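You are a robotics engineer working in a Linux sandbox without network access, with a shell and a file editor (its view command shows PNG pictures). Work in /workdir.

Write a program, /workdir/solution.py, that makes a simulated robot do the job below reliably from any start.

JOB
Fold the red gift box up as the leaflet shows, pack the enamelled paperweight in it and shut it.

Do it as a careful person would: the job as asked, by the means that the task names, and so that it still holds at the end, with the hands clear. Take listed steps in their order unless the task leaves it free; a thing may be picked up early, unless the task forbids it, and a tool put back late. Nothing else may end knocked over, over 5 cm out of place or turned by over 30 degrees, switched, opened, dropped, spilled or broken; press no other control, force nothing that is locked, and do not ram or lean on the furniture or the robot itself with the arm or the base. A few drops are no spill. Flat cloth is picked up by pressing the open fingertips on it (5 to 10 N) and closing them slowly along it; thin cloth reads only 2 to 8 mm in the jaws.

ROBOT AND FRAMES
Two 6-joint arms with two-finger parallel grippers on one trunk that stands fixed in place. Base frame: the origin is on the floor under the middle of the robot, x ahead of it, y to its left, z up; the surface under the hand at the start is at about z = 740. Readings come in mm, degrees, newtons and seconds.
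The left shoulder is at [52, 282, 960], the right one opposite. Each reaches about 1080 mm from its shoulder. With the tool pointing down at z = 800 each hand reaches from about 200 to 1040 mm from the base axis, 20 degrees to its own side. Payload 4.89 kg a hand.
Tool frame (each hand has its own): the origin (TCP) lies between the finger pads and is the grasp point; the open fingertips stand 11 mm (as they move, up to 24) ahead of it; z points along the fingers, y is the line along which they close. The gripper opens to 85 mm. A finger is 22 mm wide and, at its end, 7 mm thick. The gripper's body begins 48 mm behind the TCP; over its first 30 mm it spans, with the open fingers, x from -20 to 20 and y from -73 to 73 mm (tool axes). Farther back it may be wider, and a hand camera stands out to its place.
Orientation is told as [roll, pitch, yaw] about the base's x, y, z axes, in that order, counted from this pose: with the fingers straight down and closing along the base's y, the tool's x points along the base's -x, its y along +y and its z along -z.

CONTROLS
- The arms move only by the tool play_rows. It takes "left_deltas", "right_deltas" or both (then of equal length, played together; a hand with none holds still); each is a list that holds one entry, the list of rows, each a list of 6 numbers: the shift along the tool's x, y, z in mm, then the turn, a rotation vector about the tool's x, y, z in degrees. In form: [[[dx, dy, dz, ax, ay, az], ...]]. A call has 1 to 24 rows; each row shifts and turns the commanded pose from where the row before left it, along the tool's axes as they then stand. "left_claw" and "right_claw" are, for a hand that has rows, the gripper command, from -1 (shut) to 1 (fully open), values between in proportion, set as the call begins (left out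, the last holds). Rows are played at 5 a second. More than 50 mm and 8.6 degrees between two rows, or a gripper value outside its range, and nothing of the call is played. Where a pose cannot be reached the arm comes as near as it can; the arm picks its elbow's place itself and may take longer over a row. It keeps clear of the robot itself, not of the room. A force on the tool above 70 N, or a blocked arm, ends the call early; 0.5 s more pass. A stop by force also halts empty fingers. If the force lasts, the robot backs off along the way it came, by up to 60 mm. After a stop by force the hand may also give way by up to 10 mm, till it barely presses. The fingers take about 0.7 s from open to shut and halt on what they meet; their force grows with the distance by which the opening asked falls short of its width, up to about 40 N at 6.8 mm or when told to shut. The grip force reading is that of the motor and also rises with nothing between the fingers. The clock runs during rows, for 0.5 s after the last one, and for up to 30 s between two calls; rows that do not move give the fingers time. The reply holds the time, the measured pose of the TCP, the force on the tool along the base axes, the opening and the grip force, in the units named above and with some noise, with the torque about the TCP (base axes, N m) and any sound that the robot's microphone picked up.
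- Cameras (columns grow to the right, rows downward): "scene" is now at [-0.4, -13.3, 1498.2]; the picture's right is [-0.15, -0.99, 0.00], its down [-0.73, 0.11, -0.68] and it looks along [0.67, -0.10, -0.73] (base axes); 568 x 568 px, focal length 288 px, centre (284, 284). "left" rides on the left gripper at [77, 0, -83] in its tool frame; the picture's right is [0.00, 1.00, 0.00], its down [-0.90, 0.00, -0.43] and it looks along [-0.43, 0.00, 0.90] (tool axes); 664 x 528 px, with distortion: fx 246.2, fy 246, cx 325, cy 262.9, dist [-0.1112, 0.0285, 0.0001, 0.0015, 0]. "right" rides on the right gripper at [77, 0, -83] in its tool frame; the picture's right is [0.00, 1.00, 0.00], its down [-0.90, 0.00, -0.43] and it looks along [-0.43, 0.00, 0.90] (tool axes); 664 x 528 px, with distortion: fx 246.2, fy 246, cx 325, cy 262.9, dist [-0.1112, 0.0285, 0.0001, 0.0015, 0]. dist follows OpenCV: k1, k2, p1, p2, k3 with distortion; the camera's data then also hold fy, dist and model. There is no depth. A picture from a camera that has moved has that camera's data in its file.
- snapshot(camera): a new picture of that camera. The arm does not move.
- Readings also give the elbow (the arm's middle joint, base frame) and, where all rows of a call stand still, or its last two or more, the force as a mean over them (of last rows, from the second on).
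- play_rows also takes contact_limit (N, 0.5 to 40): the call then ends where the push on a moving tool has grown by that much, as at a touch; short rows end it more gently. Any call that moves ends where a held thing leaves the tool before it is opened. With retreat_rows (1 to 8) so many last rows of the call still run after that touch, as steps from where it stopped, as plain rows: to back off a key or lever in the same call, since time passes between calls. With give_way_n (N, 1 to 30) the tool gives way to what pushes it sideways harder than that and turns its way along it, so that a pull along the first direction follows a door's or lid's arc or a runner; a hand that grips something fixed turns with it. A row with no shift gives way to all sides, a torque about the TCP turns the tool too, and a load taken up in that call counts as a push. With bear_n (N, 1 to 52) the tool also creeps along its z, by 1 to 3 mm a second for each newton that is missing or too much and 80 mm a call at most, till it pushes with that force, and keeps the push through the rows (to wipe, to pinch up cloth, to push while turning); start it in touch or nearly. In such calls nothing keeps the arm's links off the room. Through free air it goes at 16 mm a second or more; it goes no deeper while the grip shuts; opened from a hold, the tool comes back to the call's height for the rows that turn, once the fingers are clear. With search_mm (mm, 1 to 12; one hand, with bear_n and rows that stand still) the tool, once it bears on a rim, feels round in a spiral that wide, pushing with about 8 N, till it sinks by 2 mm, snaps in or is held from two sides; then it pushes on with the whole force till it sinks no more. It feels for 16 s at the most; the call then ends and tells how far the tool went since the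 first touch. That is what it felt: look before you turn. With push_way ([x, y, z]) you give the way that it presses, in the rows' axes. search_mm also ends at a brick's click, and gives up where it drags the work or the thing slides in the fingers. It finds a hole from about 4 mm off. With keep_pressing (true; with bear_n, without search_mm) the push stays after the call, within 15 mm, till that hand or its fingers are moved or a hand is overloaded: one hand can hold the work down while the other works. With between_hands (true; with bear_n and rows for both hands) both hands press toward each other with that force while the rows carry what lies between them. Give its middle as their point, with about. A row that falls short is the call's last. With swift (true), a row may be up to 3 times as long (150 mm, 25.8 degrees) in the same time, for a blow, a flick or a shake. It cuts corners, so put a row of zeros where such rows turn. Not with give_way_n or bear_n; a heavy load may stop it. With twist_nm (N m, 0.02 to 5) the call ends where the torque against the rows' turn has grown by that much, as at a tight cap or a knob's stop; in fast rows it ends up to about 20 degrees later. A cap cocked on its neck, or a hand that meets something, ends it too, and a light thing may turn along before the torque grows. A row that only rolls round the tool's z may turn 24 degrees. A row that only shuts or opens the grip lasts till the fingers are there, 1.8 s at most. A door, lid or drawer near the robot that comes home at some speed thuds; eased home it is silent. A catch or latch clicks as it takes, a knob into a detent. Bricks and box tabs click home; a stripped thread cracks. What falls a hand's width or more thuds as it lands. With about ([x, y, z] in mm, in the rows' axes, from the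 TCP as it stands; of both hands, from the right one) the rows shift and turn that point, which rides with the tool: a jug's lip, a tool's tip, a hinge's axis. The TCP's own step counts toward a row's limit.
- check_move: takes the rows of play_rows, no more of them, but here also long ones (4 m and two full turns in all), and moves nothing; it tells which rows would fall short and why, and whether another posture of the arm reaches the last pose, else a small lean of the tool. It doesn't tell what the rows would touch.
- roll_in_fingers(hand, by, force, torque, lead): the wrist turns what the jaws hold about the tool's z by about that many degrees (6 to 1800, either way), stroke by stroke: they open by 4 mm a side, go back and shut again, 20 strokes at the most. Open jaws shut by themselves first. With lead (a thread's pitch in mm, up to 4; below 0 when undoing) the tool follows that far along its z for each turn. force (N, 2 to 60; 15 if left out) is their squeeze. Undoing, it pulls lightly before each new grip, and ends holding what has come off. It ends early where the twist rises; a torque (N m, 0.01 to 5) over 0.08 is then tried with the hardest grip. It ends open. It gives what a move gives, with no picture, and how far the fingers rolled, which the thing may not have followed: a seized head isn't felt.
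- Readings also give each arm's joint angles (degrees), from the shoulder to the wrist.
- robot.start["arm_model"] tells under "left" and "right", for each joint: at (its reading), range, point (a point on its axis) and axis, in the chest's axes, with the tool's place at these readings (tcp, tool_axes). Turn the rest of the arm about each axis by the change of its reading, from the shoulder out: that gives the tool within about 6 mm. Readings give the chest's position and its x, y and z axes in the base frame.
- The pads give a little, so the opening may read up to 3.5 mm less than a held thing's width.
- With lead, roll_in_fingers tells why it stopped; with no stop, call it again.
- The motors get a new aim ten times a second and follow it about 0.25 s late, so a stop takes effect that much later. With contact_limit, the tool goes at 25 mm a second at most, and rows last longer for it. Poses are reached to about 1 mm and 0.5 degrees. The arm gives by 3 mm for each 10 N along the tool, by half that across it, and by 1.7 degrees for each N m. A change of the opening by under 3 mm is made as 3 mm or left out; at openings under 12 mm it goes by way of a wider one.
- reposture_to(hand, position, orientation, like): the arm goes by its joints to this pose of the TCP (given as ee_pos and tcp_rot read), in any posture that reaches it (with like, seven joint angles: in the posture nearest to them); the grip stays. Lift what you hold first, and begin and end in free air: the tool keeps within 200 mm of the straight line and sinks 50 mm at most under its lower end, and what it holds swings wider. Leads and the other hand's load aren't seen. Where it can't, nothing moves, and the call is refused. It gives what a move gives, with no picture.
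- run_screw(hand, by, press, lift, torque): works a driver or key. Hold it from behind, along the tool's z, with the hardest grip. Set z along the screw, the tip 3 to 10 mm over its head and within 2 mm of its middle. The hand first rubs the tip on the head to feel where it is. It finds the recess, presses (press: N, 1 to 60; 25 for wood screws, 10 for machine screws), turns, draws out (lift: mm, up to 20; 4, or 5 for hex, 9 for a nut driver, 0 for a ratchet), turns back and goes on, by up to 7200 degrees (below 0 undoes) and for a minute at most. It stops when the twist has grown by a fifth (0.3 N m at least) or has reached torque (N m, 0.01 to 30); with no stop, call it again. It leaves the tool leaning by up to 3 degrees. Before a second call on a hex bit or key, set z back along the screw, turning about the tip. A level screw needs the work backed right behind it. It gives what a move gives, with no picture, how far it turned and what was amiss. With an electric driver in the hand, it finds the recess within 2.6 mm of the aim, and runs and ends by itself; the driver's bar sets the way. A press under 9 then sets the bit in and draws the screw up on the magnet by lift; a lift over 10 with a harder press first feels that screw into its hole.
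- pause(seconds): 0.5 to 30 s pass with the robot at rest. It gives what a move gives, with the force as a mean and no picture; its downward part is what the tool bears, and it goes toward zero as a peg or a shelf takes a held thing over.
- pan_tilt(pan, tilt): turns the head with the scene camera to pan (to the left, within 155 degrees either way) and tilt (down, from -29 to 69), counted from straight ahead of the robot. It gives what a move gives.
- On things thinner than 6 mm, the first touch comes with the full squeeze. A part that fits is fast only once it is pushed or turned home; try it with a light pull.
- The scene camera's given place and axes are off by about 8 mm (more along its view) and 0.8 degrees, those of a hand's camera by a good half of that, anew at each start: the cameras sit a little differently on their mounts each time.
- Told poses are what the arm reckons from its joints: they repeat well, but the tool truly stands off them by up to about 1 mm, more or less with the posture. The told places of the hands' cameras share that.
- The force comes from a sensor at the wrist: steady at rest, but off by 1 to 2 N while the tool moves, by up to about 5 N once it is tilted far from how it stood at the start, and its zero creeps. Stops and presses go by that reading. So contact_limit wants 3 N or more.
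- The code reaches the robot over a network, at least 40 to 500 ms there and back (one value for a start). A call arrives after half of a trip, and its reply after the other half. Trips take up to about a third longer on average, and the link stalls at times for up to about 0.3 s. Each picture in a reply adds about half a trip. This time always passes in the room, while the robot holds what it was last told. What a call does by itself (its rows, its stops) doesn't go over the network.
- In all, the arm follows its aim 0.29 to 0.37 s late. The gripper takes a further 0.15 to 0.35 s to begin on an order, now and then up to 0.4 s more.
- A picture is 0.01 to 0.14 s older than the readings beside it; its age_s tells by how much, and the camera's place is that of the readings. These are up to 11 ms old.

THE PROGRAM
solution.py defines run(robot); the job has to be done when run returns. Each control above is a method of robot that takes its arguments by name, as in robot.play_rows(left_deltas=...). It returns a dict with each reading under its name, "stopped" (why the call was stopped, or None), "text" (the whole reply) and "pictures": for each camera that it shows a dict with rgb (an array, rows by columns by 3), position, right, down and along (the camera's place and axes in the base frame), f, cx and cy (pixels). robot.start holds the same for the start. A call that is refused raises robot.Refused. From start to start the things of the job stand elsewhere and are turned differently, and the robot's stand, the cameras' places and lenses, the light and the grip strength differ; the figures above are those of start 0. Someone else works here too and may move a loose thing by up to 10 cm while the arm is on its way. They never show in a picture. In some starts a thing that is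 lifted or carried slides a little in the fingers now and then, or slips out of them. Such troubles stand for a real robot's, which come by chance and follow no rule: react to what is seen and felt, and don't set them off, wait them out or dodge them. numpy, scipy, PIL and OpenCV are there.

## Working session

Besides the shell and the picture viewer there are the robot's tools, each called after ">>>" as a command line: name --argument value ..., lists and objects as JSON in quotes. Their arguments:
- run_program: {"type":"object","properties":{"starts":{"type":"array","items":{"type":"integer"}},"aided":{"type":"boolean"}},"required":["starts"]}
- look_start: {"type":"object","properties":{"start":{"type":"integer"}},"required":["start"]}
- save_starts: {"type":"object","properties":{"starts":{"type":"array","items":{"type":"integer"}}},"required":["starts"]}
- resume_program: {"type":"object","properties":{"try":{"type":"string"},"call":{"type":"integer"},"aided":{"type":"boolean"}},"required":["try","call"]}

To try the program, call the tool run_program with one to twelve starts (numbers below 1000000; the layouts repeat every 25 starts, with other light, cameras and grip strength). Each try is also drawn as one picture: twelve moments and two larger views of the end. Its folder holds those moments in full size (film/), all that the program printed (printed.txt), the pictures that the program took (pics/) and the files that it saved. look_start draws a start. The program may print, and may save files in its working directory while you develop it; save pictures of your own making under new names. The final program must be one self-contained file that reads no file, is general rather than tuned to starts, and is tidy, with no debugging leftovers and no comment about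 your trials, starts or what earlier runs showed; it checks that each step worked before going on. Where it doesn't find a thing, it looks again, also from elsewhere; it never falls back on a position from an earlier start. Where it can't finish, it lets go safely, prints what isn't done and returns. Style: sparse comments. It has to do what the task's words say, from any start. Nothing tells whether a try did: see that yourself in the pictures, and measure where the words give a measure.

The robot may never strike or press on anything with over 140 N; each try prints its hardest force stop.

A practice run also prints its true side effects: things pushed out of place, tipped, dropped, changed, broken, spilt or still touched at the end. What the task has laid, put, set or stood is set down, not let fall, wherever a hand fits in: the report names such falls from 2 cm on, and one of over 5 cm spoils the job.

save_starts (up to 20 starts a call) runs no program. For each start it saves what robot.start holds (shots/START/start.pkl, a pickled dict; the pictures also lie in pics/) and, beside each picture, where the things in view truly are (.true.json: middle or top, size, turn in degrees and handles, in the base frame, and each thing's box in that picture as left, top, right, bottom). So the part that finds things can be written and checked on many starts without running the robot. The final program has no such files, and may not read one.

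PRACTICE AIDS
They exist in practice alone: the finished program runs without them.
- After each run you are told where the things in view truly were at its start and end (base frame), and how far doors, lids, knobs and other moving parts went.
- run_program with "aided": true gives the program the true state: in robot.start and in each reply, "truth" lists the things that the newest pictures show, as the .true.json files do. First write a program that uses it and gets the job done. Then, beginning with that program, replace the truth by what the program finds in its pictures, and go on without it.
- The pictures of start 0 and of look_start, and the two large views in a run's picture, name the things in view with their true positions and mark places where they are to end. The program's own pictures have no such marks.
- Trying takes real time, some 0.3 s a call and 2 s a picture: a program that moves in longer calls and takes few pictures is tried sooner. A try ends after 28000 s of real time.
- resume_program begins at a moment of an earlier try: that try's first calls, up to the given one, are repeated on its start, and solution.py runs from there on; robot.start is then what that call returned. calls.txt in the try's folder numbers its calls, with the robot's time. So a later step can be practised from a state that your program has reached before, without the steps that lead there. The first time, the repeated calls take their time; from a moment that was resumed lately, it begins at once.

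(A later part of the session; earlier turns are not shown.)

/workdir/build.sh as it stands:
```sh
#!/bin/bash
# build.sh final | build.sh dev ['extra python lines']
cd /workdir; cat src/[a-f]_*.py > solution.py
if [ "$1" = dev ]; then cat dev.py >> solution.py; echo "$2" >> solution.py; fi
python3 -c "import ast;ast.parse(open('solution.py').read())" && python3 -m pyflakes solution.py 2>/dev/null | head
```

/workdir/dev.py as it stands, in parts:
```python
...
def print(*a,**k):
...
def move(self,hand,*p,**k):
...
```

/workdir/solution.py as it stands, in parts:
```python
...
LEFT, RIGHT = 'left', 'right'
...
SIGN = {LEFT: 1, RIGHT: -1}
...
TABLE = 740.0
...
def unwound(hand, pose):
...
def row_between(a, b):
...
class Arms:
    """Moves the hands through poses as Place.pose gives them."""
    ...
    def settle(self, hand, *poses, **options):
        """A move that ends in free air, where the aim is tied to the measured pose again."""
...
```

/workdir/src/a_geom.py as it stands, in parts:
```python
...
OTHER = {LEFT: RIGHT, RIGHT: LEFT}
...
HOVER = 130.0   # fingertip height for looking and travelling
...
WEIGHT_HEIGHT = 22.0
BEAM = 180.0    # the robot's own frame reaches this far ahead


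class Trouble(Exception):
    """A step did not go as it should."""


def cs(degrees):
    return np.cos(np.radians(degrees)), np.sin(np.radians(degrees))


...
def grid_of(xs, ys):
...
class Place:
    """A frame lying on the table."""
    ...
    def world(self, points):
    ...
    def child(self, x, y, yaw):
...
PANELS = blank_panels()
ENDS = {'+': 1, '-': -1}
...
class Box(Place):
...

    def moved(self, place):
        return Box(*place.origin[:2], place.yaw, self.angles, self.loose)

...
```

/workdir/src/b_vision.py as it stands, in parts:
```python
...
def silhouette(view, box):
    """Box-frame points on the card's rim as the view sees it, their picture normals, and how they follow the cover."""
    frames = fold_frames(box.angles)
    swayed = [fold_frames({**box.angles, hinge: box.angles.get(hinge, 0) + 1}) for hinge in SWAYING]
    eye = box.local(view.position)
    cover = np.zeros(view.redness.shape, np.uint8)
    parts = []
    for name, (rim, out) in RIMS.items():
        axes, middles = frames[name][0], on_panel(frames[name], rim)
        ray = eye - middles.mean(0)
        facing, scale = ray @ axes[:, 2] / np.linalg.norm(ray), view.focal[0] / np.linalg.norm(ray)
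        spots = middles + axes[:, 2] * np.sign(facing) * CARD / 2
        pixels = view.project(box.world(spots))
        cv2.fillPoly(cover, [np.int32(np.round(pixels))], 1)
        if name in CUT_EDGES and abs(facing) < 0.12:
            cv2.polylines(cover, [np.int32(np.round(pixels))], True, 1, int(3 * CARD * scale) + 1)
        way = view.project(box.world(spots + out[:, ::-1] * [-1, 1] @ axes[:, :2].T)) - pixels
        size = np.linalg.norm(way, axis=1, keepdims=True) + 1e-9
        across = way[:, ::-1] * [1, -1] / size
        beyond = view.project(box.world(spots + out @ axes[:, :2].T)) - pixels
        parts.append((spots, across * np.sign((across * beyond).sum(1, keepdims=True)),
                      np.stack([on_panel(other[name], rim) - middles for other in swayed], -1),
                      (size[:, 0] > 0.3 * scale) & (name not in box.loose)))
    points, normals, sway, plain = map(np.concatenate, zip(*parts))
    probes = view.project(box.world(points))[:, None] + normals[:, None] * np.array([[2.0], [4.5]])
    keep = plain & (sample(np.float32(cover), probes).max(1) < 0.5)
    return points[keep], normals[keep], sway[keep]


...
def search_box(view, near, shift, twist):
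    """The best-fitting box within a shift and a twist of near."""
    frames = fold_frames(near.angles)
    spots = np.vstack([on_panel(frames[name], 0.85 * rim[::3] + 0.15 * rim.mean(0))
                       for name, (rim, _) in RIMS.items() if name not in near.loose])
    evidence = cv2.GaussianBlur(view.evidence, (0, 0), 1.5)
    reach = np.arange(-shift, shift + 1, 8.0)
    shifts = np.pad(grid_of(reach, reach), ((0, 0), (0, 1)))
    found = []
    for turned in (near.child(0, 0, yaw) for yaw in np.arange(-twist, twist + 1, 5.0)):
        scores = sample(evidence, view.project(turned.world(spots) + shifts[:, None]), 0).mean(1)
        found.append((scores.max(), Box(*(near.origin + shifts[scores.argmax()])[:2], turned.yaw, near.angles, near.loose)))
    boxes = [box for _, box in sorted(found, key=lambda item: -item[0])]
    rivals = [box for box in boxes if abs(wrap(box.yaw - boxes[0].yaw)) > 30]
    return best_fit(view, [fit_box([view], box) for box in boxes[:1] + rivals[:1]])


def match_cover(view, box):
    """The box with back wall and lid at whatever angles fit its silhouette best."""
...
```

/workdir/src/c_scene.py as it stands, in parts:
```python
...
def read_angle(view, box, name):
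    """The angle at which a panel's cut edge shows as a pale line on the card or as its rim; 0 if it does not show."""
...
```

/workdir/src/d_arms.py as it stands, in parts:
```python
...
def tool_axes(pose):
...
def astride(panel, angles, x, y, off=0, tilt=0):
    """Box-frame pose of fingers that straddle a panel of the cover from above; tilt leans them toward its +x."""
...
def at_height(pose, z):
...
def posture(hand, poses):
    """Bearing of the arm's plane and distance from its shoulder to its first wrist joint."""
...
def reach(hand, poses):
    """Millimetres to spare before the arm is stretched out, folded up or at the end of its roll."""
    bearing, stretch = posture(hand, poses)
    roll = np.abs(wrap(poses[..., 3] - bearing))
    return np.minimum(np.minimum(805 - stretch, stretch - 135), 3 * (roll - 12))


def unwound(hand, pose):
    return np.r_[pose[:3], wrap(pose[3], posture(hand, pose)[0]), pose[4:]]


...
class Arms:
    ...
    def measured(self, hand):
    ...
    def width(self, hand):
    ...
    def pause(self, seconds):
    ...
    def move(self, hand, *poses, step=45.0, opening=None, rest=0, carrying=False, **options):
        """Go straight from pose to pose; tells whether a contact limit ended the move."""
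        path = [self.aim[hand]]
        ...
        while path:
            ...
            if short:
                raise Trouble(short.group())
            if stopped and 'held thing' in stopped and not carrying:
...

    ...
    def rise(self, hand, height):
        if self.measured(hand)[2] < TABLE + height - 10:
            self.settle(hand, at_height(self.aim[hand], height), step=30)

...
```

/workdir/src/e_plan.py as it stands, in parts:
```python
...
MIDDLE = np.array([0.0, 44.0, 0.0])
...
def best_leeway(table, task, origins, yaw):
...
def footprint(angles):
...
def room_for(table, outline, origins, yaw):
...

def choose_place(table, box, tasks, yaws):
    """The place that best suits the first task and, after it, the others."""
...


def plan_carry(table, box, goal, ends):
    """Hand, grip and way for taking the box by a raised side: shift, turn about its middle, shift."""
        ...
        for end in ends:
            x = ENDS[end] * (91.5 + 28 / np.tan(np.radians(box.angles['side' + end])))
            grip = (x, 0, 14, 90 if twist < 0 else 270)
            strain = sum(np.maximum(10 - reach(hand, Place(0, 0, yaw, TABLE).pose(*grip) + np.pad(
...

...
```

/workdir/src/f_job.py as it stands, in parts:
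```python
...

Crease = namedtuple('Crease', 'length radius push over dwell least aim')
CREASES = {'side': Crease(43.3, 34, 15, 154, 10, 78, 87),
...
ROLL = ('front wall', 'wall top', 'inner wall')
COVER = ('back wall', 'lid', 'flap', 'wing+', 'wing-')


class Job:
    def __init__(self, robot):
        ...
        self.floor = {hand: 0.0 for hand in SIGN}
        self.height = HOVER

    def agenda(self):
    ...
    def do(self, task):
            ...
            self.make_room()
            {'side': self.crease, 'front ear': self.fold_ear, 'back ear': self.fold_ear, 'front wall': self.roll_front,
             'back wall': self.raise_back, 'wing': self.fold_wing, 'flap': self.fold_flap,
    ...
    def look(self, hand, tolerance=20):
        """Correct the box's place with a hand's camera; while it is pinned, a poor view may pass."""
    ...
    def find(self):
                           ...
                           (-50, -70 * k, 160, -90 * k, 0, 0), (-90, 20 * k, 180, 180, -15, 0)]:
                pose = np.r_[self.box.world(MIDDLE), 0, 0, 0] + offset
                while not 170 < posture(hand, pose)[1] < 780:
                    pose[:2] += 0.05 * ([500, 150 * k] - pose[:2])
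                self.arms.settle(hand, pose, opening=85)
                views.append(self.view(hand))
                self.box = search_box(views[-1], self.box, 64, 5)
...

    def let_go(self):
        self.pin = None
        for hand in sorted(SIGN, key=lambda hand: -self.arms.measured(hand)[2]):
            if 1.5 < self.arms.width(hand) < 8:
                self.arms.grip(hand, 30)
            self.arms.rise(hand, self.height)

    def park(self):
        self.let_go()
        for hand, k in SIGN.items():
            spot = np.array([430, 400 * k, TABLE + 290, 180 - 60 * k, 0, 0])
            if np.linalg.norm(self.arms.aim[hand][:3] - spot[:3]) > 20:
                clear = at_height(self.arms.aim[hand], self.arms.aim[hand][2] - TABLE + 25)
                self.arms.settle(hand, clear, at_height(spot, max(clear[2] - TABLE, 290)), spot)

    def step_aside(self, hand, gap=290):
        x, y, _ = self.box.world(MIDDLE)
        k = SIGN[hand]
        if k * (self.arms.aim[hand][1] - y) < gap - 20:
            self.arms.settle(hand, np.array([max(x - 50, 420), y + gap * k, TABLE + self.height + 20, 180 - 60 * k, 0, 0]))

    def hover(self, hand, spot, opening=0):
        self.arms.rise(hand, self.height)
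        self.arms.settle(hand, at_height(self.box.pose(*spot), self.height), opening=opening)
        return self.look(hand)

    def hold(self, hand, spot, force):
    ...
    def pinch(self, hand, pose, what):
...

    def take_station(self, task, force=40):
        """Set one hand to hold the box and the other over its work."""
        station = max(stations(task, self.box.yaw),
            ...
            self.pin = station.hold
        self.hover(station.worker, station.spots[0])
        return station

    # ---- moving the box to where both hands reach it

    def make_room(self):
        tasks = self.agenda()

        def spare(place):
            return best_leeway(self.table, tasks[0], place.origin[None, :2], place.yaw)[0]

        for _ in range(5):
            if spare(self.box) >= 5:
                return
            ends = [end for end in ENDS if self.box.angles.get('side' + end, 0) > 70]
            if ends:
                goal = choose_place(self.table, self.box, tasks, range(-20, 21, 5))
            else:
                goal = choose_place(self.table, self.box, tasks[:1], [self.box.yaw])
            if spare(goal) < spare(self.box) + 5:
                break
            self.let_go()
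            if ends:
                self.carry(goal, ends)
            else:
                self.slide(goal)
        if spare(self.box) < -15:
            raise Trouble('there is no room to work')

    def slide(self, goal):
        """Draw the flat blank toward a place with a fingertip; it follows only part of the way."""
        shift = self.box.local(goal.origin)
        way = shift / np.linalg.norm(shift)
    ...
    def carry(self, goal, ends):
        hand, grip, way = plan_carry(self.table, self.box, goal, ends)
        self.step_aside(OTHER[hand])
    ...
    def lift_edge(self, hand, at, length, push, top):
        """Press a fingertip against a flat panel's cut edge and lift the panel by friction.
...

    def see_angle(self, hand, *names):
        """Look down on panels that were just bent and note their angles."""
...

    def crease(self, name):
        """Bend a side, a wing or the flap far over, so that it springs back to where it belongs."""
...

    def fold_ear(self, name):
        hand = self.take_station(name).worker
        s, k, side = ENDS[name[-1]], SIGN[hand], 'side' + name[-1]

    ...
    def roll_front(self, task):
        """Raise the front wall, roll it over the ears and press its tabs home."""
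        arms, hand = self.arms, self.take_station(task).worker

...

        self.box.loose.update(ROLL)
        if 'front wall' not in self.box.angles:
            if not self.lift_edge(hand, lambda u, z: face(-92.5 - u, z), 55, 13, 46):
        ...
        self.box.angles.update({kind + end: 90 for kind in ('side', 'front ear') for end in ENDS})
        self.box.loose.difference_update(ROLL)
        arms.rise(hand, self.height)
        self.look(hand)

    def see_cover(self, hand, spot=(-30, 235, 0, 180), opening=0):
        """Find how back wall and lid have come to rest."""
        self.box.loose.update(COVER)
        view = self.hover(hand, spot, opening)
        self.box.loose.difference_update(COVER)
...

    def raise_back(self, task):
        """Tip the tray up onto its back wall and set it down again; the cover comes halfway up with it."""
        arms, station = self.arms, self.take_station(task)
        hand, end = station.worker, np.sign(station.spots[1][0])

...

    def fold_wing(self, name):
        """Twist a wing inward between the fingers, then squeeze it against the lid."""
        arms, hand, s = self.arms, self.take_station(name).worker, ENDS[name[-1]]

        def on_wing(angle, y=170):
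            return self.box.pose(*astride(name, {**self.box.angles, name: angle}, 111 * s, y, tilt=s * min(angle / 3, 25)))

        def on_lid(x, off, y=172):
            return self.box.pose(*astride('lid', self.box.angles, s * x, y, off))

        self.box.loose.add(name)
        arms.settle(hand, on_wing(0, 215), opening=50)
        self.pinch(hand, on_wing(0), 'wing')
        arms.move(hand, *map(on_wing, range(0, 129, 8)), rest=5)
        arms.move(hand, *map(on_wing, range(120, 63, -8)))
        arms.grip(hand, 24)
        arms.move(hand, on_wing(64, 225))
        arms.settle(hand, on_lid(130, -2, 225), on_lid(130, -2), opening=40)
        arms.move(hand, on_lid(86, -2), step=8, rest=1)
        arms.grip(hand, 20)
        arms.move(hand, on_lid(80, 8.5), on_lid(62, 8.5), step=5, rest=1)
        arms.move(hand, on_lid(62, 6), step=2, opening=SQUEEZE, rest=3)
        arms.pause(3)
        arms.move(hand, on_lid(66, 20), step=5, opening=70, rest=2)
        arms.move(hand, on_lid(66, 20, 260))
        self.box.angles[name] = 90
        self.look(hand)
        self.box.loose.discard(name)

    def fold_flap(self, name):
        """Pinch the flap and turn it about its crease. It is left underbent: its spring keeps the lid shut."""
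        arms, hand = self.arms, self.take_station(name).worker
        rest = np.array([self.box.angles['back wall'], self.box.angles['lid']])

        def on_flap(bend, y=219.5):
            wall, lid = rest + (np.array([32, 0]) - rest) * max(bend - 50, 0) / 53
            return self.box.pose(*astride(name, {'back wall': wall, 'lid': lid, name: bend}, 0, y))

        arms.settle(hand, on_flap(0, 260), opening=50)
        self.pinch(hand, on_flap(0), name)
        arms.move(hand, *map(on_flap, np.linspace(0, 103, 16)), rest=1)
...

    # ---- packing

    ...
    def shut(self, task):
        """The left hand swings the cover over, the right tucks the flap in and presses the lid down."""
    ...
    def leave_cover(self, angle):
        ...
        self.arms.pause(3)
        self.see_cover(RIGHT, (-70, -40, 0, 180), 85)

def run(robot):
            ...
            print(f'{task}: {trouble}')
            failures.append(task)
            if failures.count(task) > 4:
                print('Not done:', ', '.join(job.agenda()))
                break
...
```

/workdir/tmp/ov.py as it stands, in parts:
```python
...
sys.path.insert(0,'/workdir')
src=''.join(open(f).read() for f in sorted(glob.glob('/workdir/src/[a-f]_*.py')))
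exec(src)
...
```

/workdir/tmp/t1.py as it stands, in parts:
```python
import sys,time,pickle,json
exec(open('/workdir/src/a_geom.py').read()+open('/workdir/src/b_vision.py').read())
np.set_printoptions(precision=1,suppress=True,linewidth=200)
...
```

View /workdir/tmp/a.png

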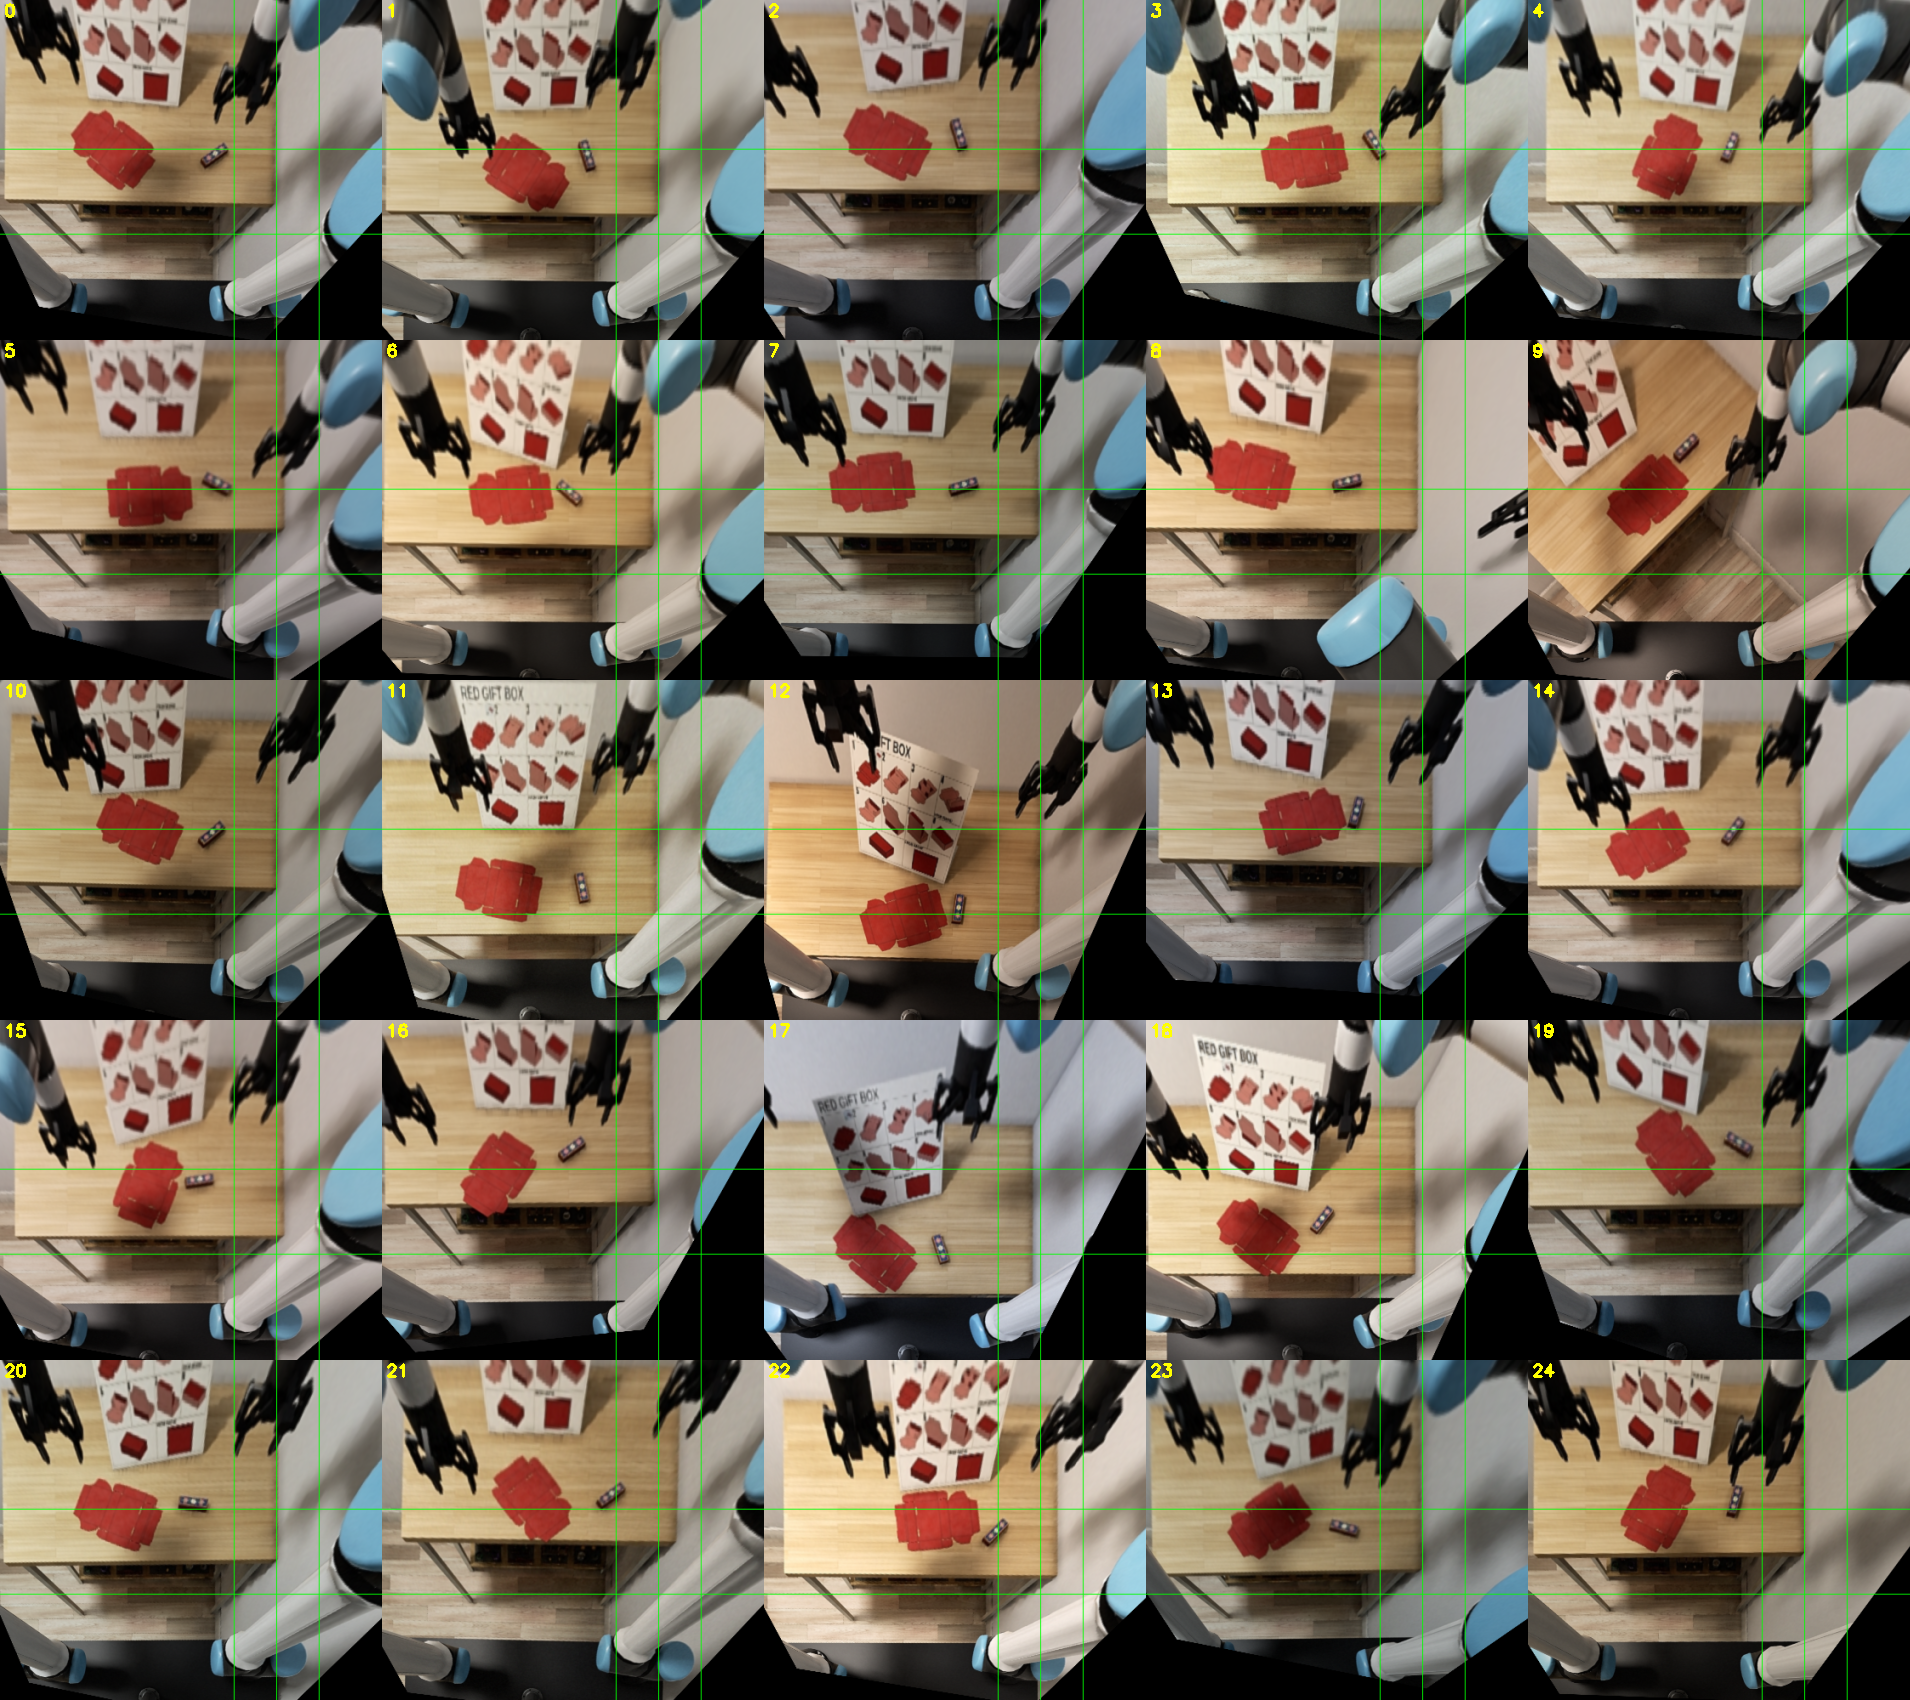

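```bash
cd /workdir && cat src/[a-d]_*.py > solution.py && cat >> solution.py <<'E'
def run(robot):
    arms=Arms(robot)
    for hand,k in SIGN.items():
        if hand==RIGHT:
            arms.settle(LEFT,np.array([430,370,TABLE+290,120,0,0.]))
        else:
            arms.settle(RIGHT,np.array([430,-370,TABLE+290,240,0,0.]))
        arms.settle(hand,np.array([400,200*k,TABLE+200,180,0,0.]),opening=0)
        for z in (0,130):
          for y in (0,100,200,300):
            out=[]
            for az in (90,135,180,225,270):
                poses=[unwound(hand,np.array([x,y*k,TABLE+z,180+(az-180)*k,0,0.])) for x in range(380,170,-10)]
                rows=[row_between(a,b) for a,b in zip([arms.aim[hand]]+poses,poses)]
                t=robot.check_move(**{hand+'_deltas':[rows]})['text']
                if y==200 and az==135 and z==0: print(t[:400])
                m=re.search(r'rows? (\d+)',t)
                out.append((380-10*(int(m.group(1))-1),'b' if 'body' in t else 'o') if m else None)
            print(hand,z,y,out)
E
```

```text
(no output)
```

>>> run_program --starts '[17]' --aided true

```text
start 17: the program ran to its end; ended at 19 s after 84 calls; force stops 0; side effects: none; picture: runs/050_start17/film.png
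truly, at the start (base frame, mm): red gift box middle [361.0, 124.0, 741.0], turned -38.0 degrees; enamelled paperweight middle [399.0, -149.0, 751.0], turned 18.0 degrees; red gift box inside top [362.0, 125.0, 743.0], turned -38.0 degrees; red gift box lid flap middle [497.0, 296.0, 741.0], turned to 0.0 degrees (shut 90.0, open 0.0); box leaflet middle [703.0, 72.0, 873.0], turned -75.0 degrees; red gift box right front ear middle [399.0, -9.0, 741.0], turned to -0.0 degrees (shut 90.0, open 0.0); red gift box lid middle [455.0, 243.0, 741.0], turned to -0.0 degrees (shut 90.0, open 0.0); red gift box right side middle [449.0, 54.0, 741.0], turned to 0.0 degrees (shut 90.0, open 0.0); red gift box left lid wing middle [376.0, 308.0, 741.0], turned to 0.0 degrees (shut 90.0, open 0.0); red gift box right lid wing middle [536.0, 181.0, 741.0], turned to 0.0 degrees (shut 90.0, open 0.0); red gift box right back ear middle [497.0, 115.0, 741.0], turned to 0.0 degrees (shut 90.0, open 0.0); red gift box back wall middle [409.0, 185.0, 741.0], turned to -0.0 degrees (shut 90.0, open 0.0); red gift box left back ear middle [320.0, 255.0, 741.0], turned to 0.0 degrees (shut 90.0, open 0.0); red gift box front wall middle [312.0, 63.0, 741.0], turned to -0.0 degrees (shut 90.0, open 0.0); red gift box wall top middle [297.0, 43.0, 741.0], turned to -0.0 degrees (shut 90.0, open 0.0); red gift box inner wall middle [281.0, 24.0, 741.0], turned to -0.0 degrees (shut 90.0, open 0.0)
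truly, at the end (base frame, mm): red gift box middle [361.0, 124.0, 741.0], turned -38.0 degrees; enamelled paperweight middle [399.0, -149.0, 751.0], turned 18.0 degrees; red gift box inside top [362.0, 125.0, 743.0], turned -38.0 degrees; red gift box right front ear middle [399.0, -9.0, 741.0], turned to -0.0 degrees (shut 90.0, open 0.0); red gift box left lid wing middle [376.0, 308.0, 741.0], turned to 0.0 degrees (shut 90.0, open 0.0); red gift box lid flap middle [497.0, 296.0, 741.0], turned to 0.0 degrees (shut 90.0, open 0.0); red gift box inner wall middle [281.0, 24.0, 741.0], turned to -0.0 degrees (shut 90.0, open 0.0); red gift box lid middle [455.0, 243.0, 741.0], turned to -0.0 degrees (shut 90.0, open 0.0); red gift box right side middle [449.0, 54.0, 741.0], turned to 0.0 degrees (shut 90.0, open 0.0); red gift box wall top middle [297.0, 43.0, 741.0], turned to -0.0 degrees (shut 90.0, open 0.0); red gift box left back ear middle [320.0, 255.0, 741.0], turned to 0.0 degrees (shut 90.0, open 0.0); red gift box front wall middle [312.0, 63.0, 741.0], turned to -0.0 degrees (shut 90.0, open 0.0); red gift box back wall middle [409.0, 185.0, 741.0], turned to -0.0 degrees (shut 90.0, open 0.0); red gift box right lid wing middle [536.0, 181.0, 741.0], turned to 0.0 degrees (shut 90.0, open 0.0); red gift box left side middle [272.0, 194.0, 741.0], turned to 0.0 degrees (shut 90.0, open 0.0); red gift box right back ear middle [497.0, 115.0, 741.0], turned to 0.0 degrees (shut 90.0, open 0.0)
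truly, parts that move: red gift box lid flap turns from 90 (shut) to 0 (open) degrees: 0 at the start, 0 to 0 on the way, 0 at the end; red gift box right front ear turns from 90 (shut) to 0 (open) degrees: -0 at the start, -0 to -0 on the way, -0 at the end; red gift box lid turns from 90 (shut) to 0 (open) degrees: -0 at the start, -0 to -0 on the way, -0 at the end; red gift box right side turns from 90 (shut) to 0 (open) degrees: 0 at the start, 0 to 0 on the way, 0 at the end; red gift box left lid wing turns from 90 (shut) to 0 (open) degrees: 0 at the start, 0 to 0 on the way, 0 at the end; red gift box right lid wing turns from 90 (shut) to 0 (open) degrees: 0 at the start, 0 to 0 on the way, 0 at the end; red gift box right back ear turns from 90 (shut) to 0 (open) degrees: 0 at the start, 0 to 0 on the way, 0 at the end; red gift box back wall turns from 90 (shut) to 0 (open) degrees: -0 at the start, -0 to -0 on the way, -0 at the end
left 0 0 [(200, 'b'), (190, 'b'), None, (190, 'b'), (200, 'b')]
left 0 100 [(200, 'b'), (190, 'b'), None, (190, 'b'), (200, 'b')]
left hand would fall short: row 17, 18, 19, 20, 21 (row 17: the arm would meet the robot's body; short by 5.0 mm and 0.0 degrees; no clear posture reaches the last pose from here)
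left 0 200 [(220, 'b'), (220, 'b'), (220, 'b'), (220, 'b'), (220, 'b')]
left 0 300 [(300, 'b'), (300, 'b'), (300, 'b'), (300, 'b'), (300, 'b')]
left 130 0 [None, None, None, None, None]
left 130 100 [None, None, None, None, None]
left 130 200 [None, None, None, None, None]
left 130 300 [(220, 'b'), (210, 'b'), (240, 'b'), (210, 'b'), (220, 'b')]
right 0 0 [(200, 'b'), (190, 'b'), None, (190, 'b'), (200, 'b')]
right 0 100 [(200, 'b'), (190, 'b'), None, (190, 'b'), (200, 'b')]
right hand would fall short: row 17, 18, 19, 20, 21 (row 17: the arm would meet the robot's body; short by 5.0 mm and 0.0 degrees; no clear posture reaches the last pose from here)
right 0 200 [(220, 'b'), (220, 'b'), (220, 'b'), (220, 'b'), (220, 'b')]
right 0 300 [(300, 'b'), (300, 'b'), (300, 'b'), (300, 'b'), (300, 'b')]
right 130 0 [None, None, None, None, None]
right 130 100 [None, None, None, None, None]
right 130 200 [None, None, None, None, None]
right 130 300 [(210, 'b'), (210, 'b'), (240, 'b'), (210, 'b'), (210, 'b')]
```

```bash
cd /workdir && cp -r src old/src_050 && python3 - <<'E'
import re
def sub(f,a,b):
    s=open(f).read(); assert s.count(a)==1,(f,a,s.count(a)); open(f,'w').write(s.replace(a,b))
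def between(f,a,b,new):
    s=open(f).read(); i=s.index(a); j=s.index(b,i); open(f,'w').write(s[:i]+new+s[j:])
A,D,E,F='src/a_geom.py','src/d_arms.py','src/e_plan.py','src/f_job.py'
sub(A,"BEAM = 180.0    # the robot's own frame reaches this far ahead\n","BEAM = 185.0    # the robot's own frame reaches this far ahead\nASIDE = 370.0   # the hands keep this near the robot's middle, clear of any wall beside it\n")
sub(A,'''    """A step did not go as it should."""
''','''    """A step did not go as it should."""


class OutOfReach(Trouble):
    """An arm fell short of a pose."""
''')
sub(D,"stretch - 135","stretch - 160")
sub(D,"raise Trouble(short.group())","raise OutOfReach(short.group())")
sub(D,'''def unwound(hand, pose):''','''def within_reach(hand, pose):
    """The pose, drawn toward the middle of the arm's range as far as need be."""
    pose = pose.copy()
    for _ in range(30):
        if not 170 < posture(hand, pose)[1] < 795:
            pose[:2] += 0.04 * ([500, 150 * SIGN[hand]] - pose[:2])
    return pose


def unwound(hand, pose):''')
sub(D,"self.settle(hand, at_height(self.aim[hand], height), step=30)","self.settle(hand, within_reach(hand, at_height(self.aim[hand], height)), step=30)")

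between(E,"def choose_place(","def plan_carry(",'''def choose_place(table, box, urgent, later, yaws, margin):
    """The place that best suits the urgent tasks and, after them, the later ones."""
    origins, outline = grid_of(np.arange(320, 880, 8.0), np.arange(-280, 380, 10.0)), footprint(box.angles)
    found = []
    for yaw in yaws:
        spare = [best_leeway(table, task, origins, yaw) for task in urgent + later]
        first = np.min(spare[:len(urgent)] + [room_for(table, outline, origins, yaw) - 10 + margin], 0)
        scores = (2 * np.minimum(first, margin + 5) + np.minimum(np.min(spare + [first], 0), margin + 25)
                  - 0.02 * np.linalg.norm(origins - box.origin[:2], axis=1) - 0.3 * abs(yaw))
        found.append((scores.max(), Place(*origins[scores.argmax()], yaw, TABLE)))
    return max(found, key=lambda item: item[0])[1]


''')
sub(E,"def plan_carry(table, box, goal, ends):","def plan_carry(table, box, goal, ends, height):")
sub(E,'''            x = ENDS[end] * (91.5 + 28 / np.tan(np.radians(box.angles['side' + end])))
            grip = (x, 0, 14, 90 if twist < 0 else 270)''','''            x = ENDS[end] * (91.5 + (height + 14) / np.tan(np.radians(box.angles['side' + end])))
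            grip = (x, 0, height, 90 if twist < 0 else 270)''')

between(F,"Crease = namedtuple","ROLL = ","")
sub(F,"        self.height = HOVER\n","        self.height, self.margin = HOVER, 5\n")
sub(F,"{'side': self.crease,","{'side': self.fold_side,")
sub(F,'''                pose = np.r_[self.box.world(MIDDLE), 0, 0, 0] + offset
                while not 170 < posture(hand, pose)[1] < 780:
                    pose[:2] += 0.05 * ([500, 150 * k] - pose[:2])
                self.arms.settle(hand, pose, opening=85)
''','''                self.arms.settle(hand, within_reach(hand, np.r_[self.box.world(MIDDLE), 0, 0, 0] + offset), opening=85)
''')
between(F,"    def let_go(self):","    def hover(self",'''    def let_go(self):
        arms, self.pin = self.arms, None
        for hand in sorted(SIGN, key=lambda hand: -arms.measured(hand)[2]):
            if 1.5 < arms.width(hand) < 8:
                arms.grip(hand, 30)
            pose = arms.aim[hand]
            if arms.width(hand) > 8 and np.linalg.norm(pose[4:]) > 20 and pose[2] < TABLE + self.height - 10:
                arms.move(hand, within_reach(hand, pose - np.r_[50 * tool_axes(pose)[:, 2], 0, 0, 0]))
            arms.rise(hand, self.height)

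    def park(self, hands=SIGN):
        self.let_go()
        for hand in hands:
            spot = np.array([430, ASIDE * SIGN[hand], TABLE + 290, 180 - 60 * SIGN[hand], 0, 0])
            if np.linalg.norm(self.arms.aim[hand][:3] - spot[:3]) > 20:
                clear = within_reach(hand, self.arms.aim[hand] + [0, 0, 25, 0, 0, 0])
                self.arms.settle(hand, clear, at_height(spot, max(clear[2] - TABLE, 290)), spot)

    def step_aside(self, hand):
        x, y, _ = self.box.world(MIDDLE)
        k = SIGN[hand]
        if k * (self.arms.aim[hand][1] - y) < 270:
            spot = [max(x - 50, 420), max(y + 290 * k, -ASIDE), TABLE + self.height + 20, 180 - 60 * k, 0, 0]
            self.arms.settle(hand, within_reach(hand, np.array(spot)))

''')
sub(F,'''            self.let_go()
            self.step_aside(OTHER[station.worker], 450)
''','''            self.park([OTHER[station.worker]])
''')
sub(F,'''        self.hover(station.worker, station.spots[0])
        return station
''','''        return station, self.hover(station.worker, station.spots[0], opening)
''')
sub(F,"def take_station(self, task, force=40):\n        \"\"\"Set one hand to hold the box and the other over its work.\"\"\"","def take_station(self, task, force=40, opening=0):\n        \"\"\"Set one hand to hold the box and the other over its work; returns the station and the worker's view.\"\"\"")
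between(F,"    def make_room(self):","    def slide(self",'''    def make_room(self):
        tasks = self.agenda()
        count = 2 if tasks[0] == 'pack' else 1
        urgent, later = tasks[:count], tasks[count:]

        def spare(place):
            return min(best_leeway(self.table, task, place.origin[None, :2], place.yaw)[0] for task in urgent)

        for _ in range(5):
            if spare(self.box) >= self.margin:
                return
            ends = [end for end in ENDS if self.box.angles.get('side' + end, 0) > 70]
            if ends:
                goal = choose_place(self.table, self.box, urgent, later, range(-20, 21, 5), self.margin)
            else:
                goal = choose_place(self.table, self.box, urgent, [], [self.box.yaw], self.margin)
            if spare(goal) < spare(self.box) + 5:
                break
            self.let_go()
            if ends:
                self.carry(goal, ends)
            else:
                self.slide(goal)
        if spare(self.box) < -15:
            raise Trouble('there is no room to work')

''')
sub(F,"plan_carry(self.table, self.box, goal, ends)","plan_carry(self.table, self.box, goal, ends, 28 if 'pack' in self.done else 14)")
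between(F,"    def crease(self, name):","    def fold_ear(self",'''    def fold_side(self, name):
        """Bend a side far over, so that it springs back upright."""
        station, view = self.take_station(name)
        hand, (x, y, outward) = station.worker, PANELS[name][1]
        hinge, length, radius = self.box.child(x, y, outward), 43.3, 34

        def at(u, z):
            return hinge.pose(u + 11, 0, z, station.spots[0][3] - outward)

        def against(angle):
            c, s = cs(angle)
            if angle <= 90:
                return at((length - 1) * c + s, max(1.4 + (length - 1) * (s - 1) + radius, 2))
            return at(radius * c + 1.35 * s, 1.4 + radius * s - 1.35 * c)

        angle = read_angle(view, self.box, name) if name in self.box.loose else 0
        ears = [ear + name[-1] for ear in ('front ear', 'back ear')]
        self.box.loose.update(ears + [name])
        if angle < 12 and not self.lift_edge(hand, at, length, 15, 50):
            raise Trouble('the edge slipped off the fingertip')
        if angle < 80:
            over = 154 if angle < 70 else 154 + 0.7 * (87 - angle)
            self.arms.move(hand, at(length + 7, 40), at(length + 7, 4))
            self.arms.move(hand, *map(against, np.arange(over, 13, -7.5)[::-1]), rest=2)
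            self.arms.pause(10)
            self.arms.move(hand, *map(against, np.arange(over, 64, -15)))
        self.box.angles.update({name: 87, **dict.fromkeys(ears, -19)})
        self.check_angle(hand, name, 78)

''')
between(F,"    def see_angle(self","    def fold_side(self",'''    def check_angle(self, hand, name, least):
        """Look down on a panel that was just bent and note its angle."""
        self.arms.rise(hand, self.height)
        self.box.loose.add(name)
        view = self.look(hand)
        self.box.angles[name] = read_angle(view, self.box, name)
        if self.box.angles[name] < least:
            raise Trouble(f'the {name} stands at only {self.box.angles[name]:.0f} degrees')
        self.box.loose.discard(name)
        return view

''')
sub(F,'''        hand = self.take_station(name).worker
        s, k, side''','''        hand = self.take_station(name)[0].worker
        s, k, side''')
sub(F,"arms, hand = self.arms, self.take_station(task).worker","arms, hand = self.arms, self.take_station(task)[0].worker")
sub(F,"arms, station = self.arms, self.take_station(task)\n","arms, station = self.arms, self.take_station(task)[0]\n")
E
grep -n "see_angle" src/*.py dev.py
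```

```text
src/f_job.py:330:        self.see_angle(hand, side, name)
src/f_job.py:339:            self.see_angle(hand, side)
dev.py:58:_look,_do,_move,_find,_see,_survey=Job.look,Job.do,Arms.move,Job.find,Job.see_angle,Job.survey
```

```bash
cd /workdir && cat > tmp/ed.py <<'E'
def sub(f,a,b,n=1):
    s=open(f).read(); assert s.count(a)==n,(f,a,s.count(a)); open(f,'w').write(s.replace(a,b))
def between(f,a,b,new):
    s=open(f).read(); i=s.index(a); j=s.index(b,i); open(f,'w').write(s[:i]+new+s[j:])
A,B,C,D,E,F=['/workdir/src/'+n+'.py' for n in 'a_geom b_vision c_scene d_arms e_plan f_job'.split()]
E
python3 - <<'E'
import sys; sys.path.insert(0,'tmp')
from ed import *
sub(A,'''    def moved(self, place):''','''    def known(self, name):
        return name is None or (name not in self.loose and self.known(PANELS[name][0]))

    def moved(self, place):''')
sub(B,"(size[:, 0] > 0.3 * scale) & (name not in box.loose)","(size[:, 0] > 0.3 * scale) & box.known(name)")
sub(B,"if name not in near.loose])","if near.known(name)])")
sub(F,"COVER = ('back wall', 'lid', 'flap', 'wing+', 'wing-')\n","")
sub(F,"ends = [end for end in ENDS if self.box.angles.get('side' + end, 0) > 70]","ends = [end for end in ENDS if 'side' + end in self.done]")
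between(F,"    def check_angle(self","    def fold_side(self",'''    def check_angles(self, hand, least):
        """Look at panels that were just bent; each has to stand at its least angle or more."""
        self.box.loose.update(least)
        view = self.look(hand)
        for name in least:
            angle = read_angle(view, self.box, name)
            if angle < least[name]:
                raise Trouble(f'the {name} stands at only {angle:.0f} degrees')
            self.box.angles[name] = angle
            self.box.loose.discard(name)

''')
sub(F,'''        self.check_angle(hand, name, 78)
''','''        self.arms.rise(hand, self.height)
        self.check_angles(hand, {name: 78})
''')
sub(F,'''        self.see_angle(hand, side, name)
        if self.box.angles[name] < 72:
            raise Trouble(f'it stands at only {self.box.angles[name]:.0f} degrees')
''','''        self.arms.rise(hand, self.height)
        self.check_angles(hand, {side: 65, name: 72})
''')
sub(F,'''            self.see_angle(hand, side)
''','''            self.arms.rise(hand, self.height)
            self.check_angles(hand, {side: 75})
''')
sub(F,"        self.box.loose.update(ROLL)\n","        self.box.loose.add(task)\n")
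sub(F,"        self.box.loose.difference_update(ROLL)\n","        self.box.loose.discard(task)\n")
between(F,"    def see_cover(self","    def raise_back(self",'''    def see_cover(self, hand, spot=(-30, 235, 0, 180)):
        """Find how back wall and lid have come to rest."""
        self.box.loose.add('back wall')
        view = self.hover(hand, spot, 85)
        self.box.loose.discard('back wall')
        self.box = match_cover(view, self.box)
        return view

''')
sub(F,"        self.box.loose.update(COVER)\n        self.height = 180","        self.box.loose.add(task)\n        self.height = 180")
sub(F,"self.see_cover(RIGHT, (-70, -40, 0, 180), 85)","self.see_cover(RIGHT, (-70, -40, 0, 180))")
between(F,"    def fold_wing(self","    # ---- packing",'''    def fold_wing(self, name):
        """Twist a wing inward between the fingers, then squeeze it against the lid."""
        arms, hand, s = self.arms, self.take_station(name, opening=85)[0].worker, ENDS[name[-1]]

        def on_wing(angle, y=170):
            return self.box.pose(*astride(name, {**self.box.angles, name: angle}, 111 * s, y, tilt=s * min(angle / 3, 25)))

        def on_lid(x, off, y=172):
            return self.box.pose(*astride('lid', self.box.angles, s * x, y, off))

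        angle = 0
        if name in self.box.loose:
            arms.move(hand, on_lid(66, 20, 260), opening=70, rest=2)
            angle = read_angle(self.look(hand), self.box, name)
        self.box.loose.add(name)
        if angle < 50:
            arms.settle(hand, on_wing(angle, 215), opening=50)
            self.pinch(hand, on_wing(angle), 'wing')
            arms.move(hand, *map(on_wing, np.linspace(angle, 128, 17)), rest=5)
            arms.move(hand, *map(on_wing, range(120, 63, -8)))
            arms.grip(hand, 24)
            arms.move(hand, on_wing(64, 225))
        if angle < 85:
            arms.settle(hand, on_lid(130, -2, 225), on_lid(130, -2), opening=40)
            arms.move(hand, on_lid(86, -2), step=8, rest=1)
            arms.grip(hand, 20)
            arms.move(hand, on_lid(80, 8.5), on_lid(62, 8.5), step=5, rest=1)
            squeeze = 14.5 if angle < 70 else 12.0
            arms.move(hand, on_lid(62, squeeze / 2 - 1.5), step=2, opening=squeeze, rest=3)
            arms.pause(3)
            arms.move(hand, on_lid(66, 20), step=5, opening=70, rest=2)
            arms.move(hand, on_lid(66, 20, 260), rest=1)
        self.box.angles[name] = 90
        self.check_angles(hand, {name: 82})

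    def fold_flap(self, name):
        """Pinch the flap and turn it about its crease. It is left underbent: its spring keeps the lid shut."""
        arms, hand = self.arms, self.take_station(name, opening=85)[0].worker
        bend = read_angle(self.see_cover(hand), self.box, name) if name in self.box.loose else 0
        rest = np.array([self.box.angles['back wall'], self.box.angles['lid']])

        def on_flap(angle, y=219.5):
            wall, lid = rest + (np.array([32, 0]) - rest) * max(angle - 50, 0) / 53
            return self.box.pose(*astride(name, {'back wall': wall, 'lid': lid, name: angle}, 0, y))

        self.box.loose.add(name)
        if bend < 45:
            arms.settle(hand, on_flap(bend, 260), opening=50)
            self.pinch(hand, on_flap(bend), name)
            arms.move(hand, *map(on_flap, np.linspace(bend, 103, 16)), rest=1)
            arms.pause(5)
            arms.move(hand, *map(on_flap, np.linspace(103, 55, 8)), rest=1)
            arms.grip(hand, 30)
            arms.move(hand, on_flap(55, 270))
        self.box.angles[name] = 57
        if read_angle(self.see_cover(hand), self.box, name) < 35:
            raise Trouble('the flap sprang back')
        self.box.loose.discard(name)

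''')
sub(F,'''            failures.append(task)
''','''            failures.append(task)
            job.margin += 15 * isinstance(trouble, OutOfReach)
''')
sub('dev.py',"_look,_do,_move,_find,_see,_survey=Job.look,Job.do,Arms.move,Job.find,Job.see_angle,Job.survey","_look,_do,_move,_find,_survey=Job.look,Job.do,Arms.move,Job.find,Job.survey")
E
./build.sh dev ""
```

```text
(no output)
```

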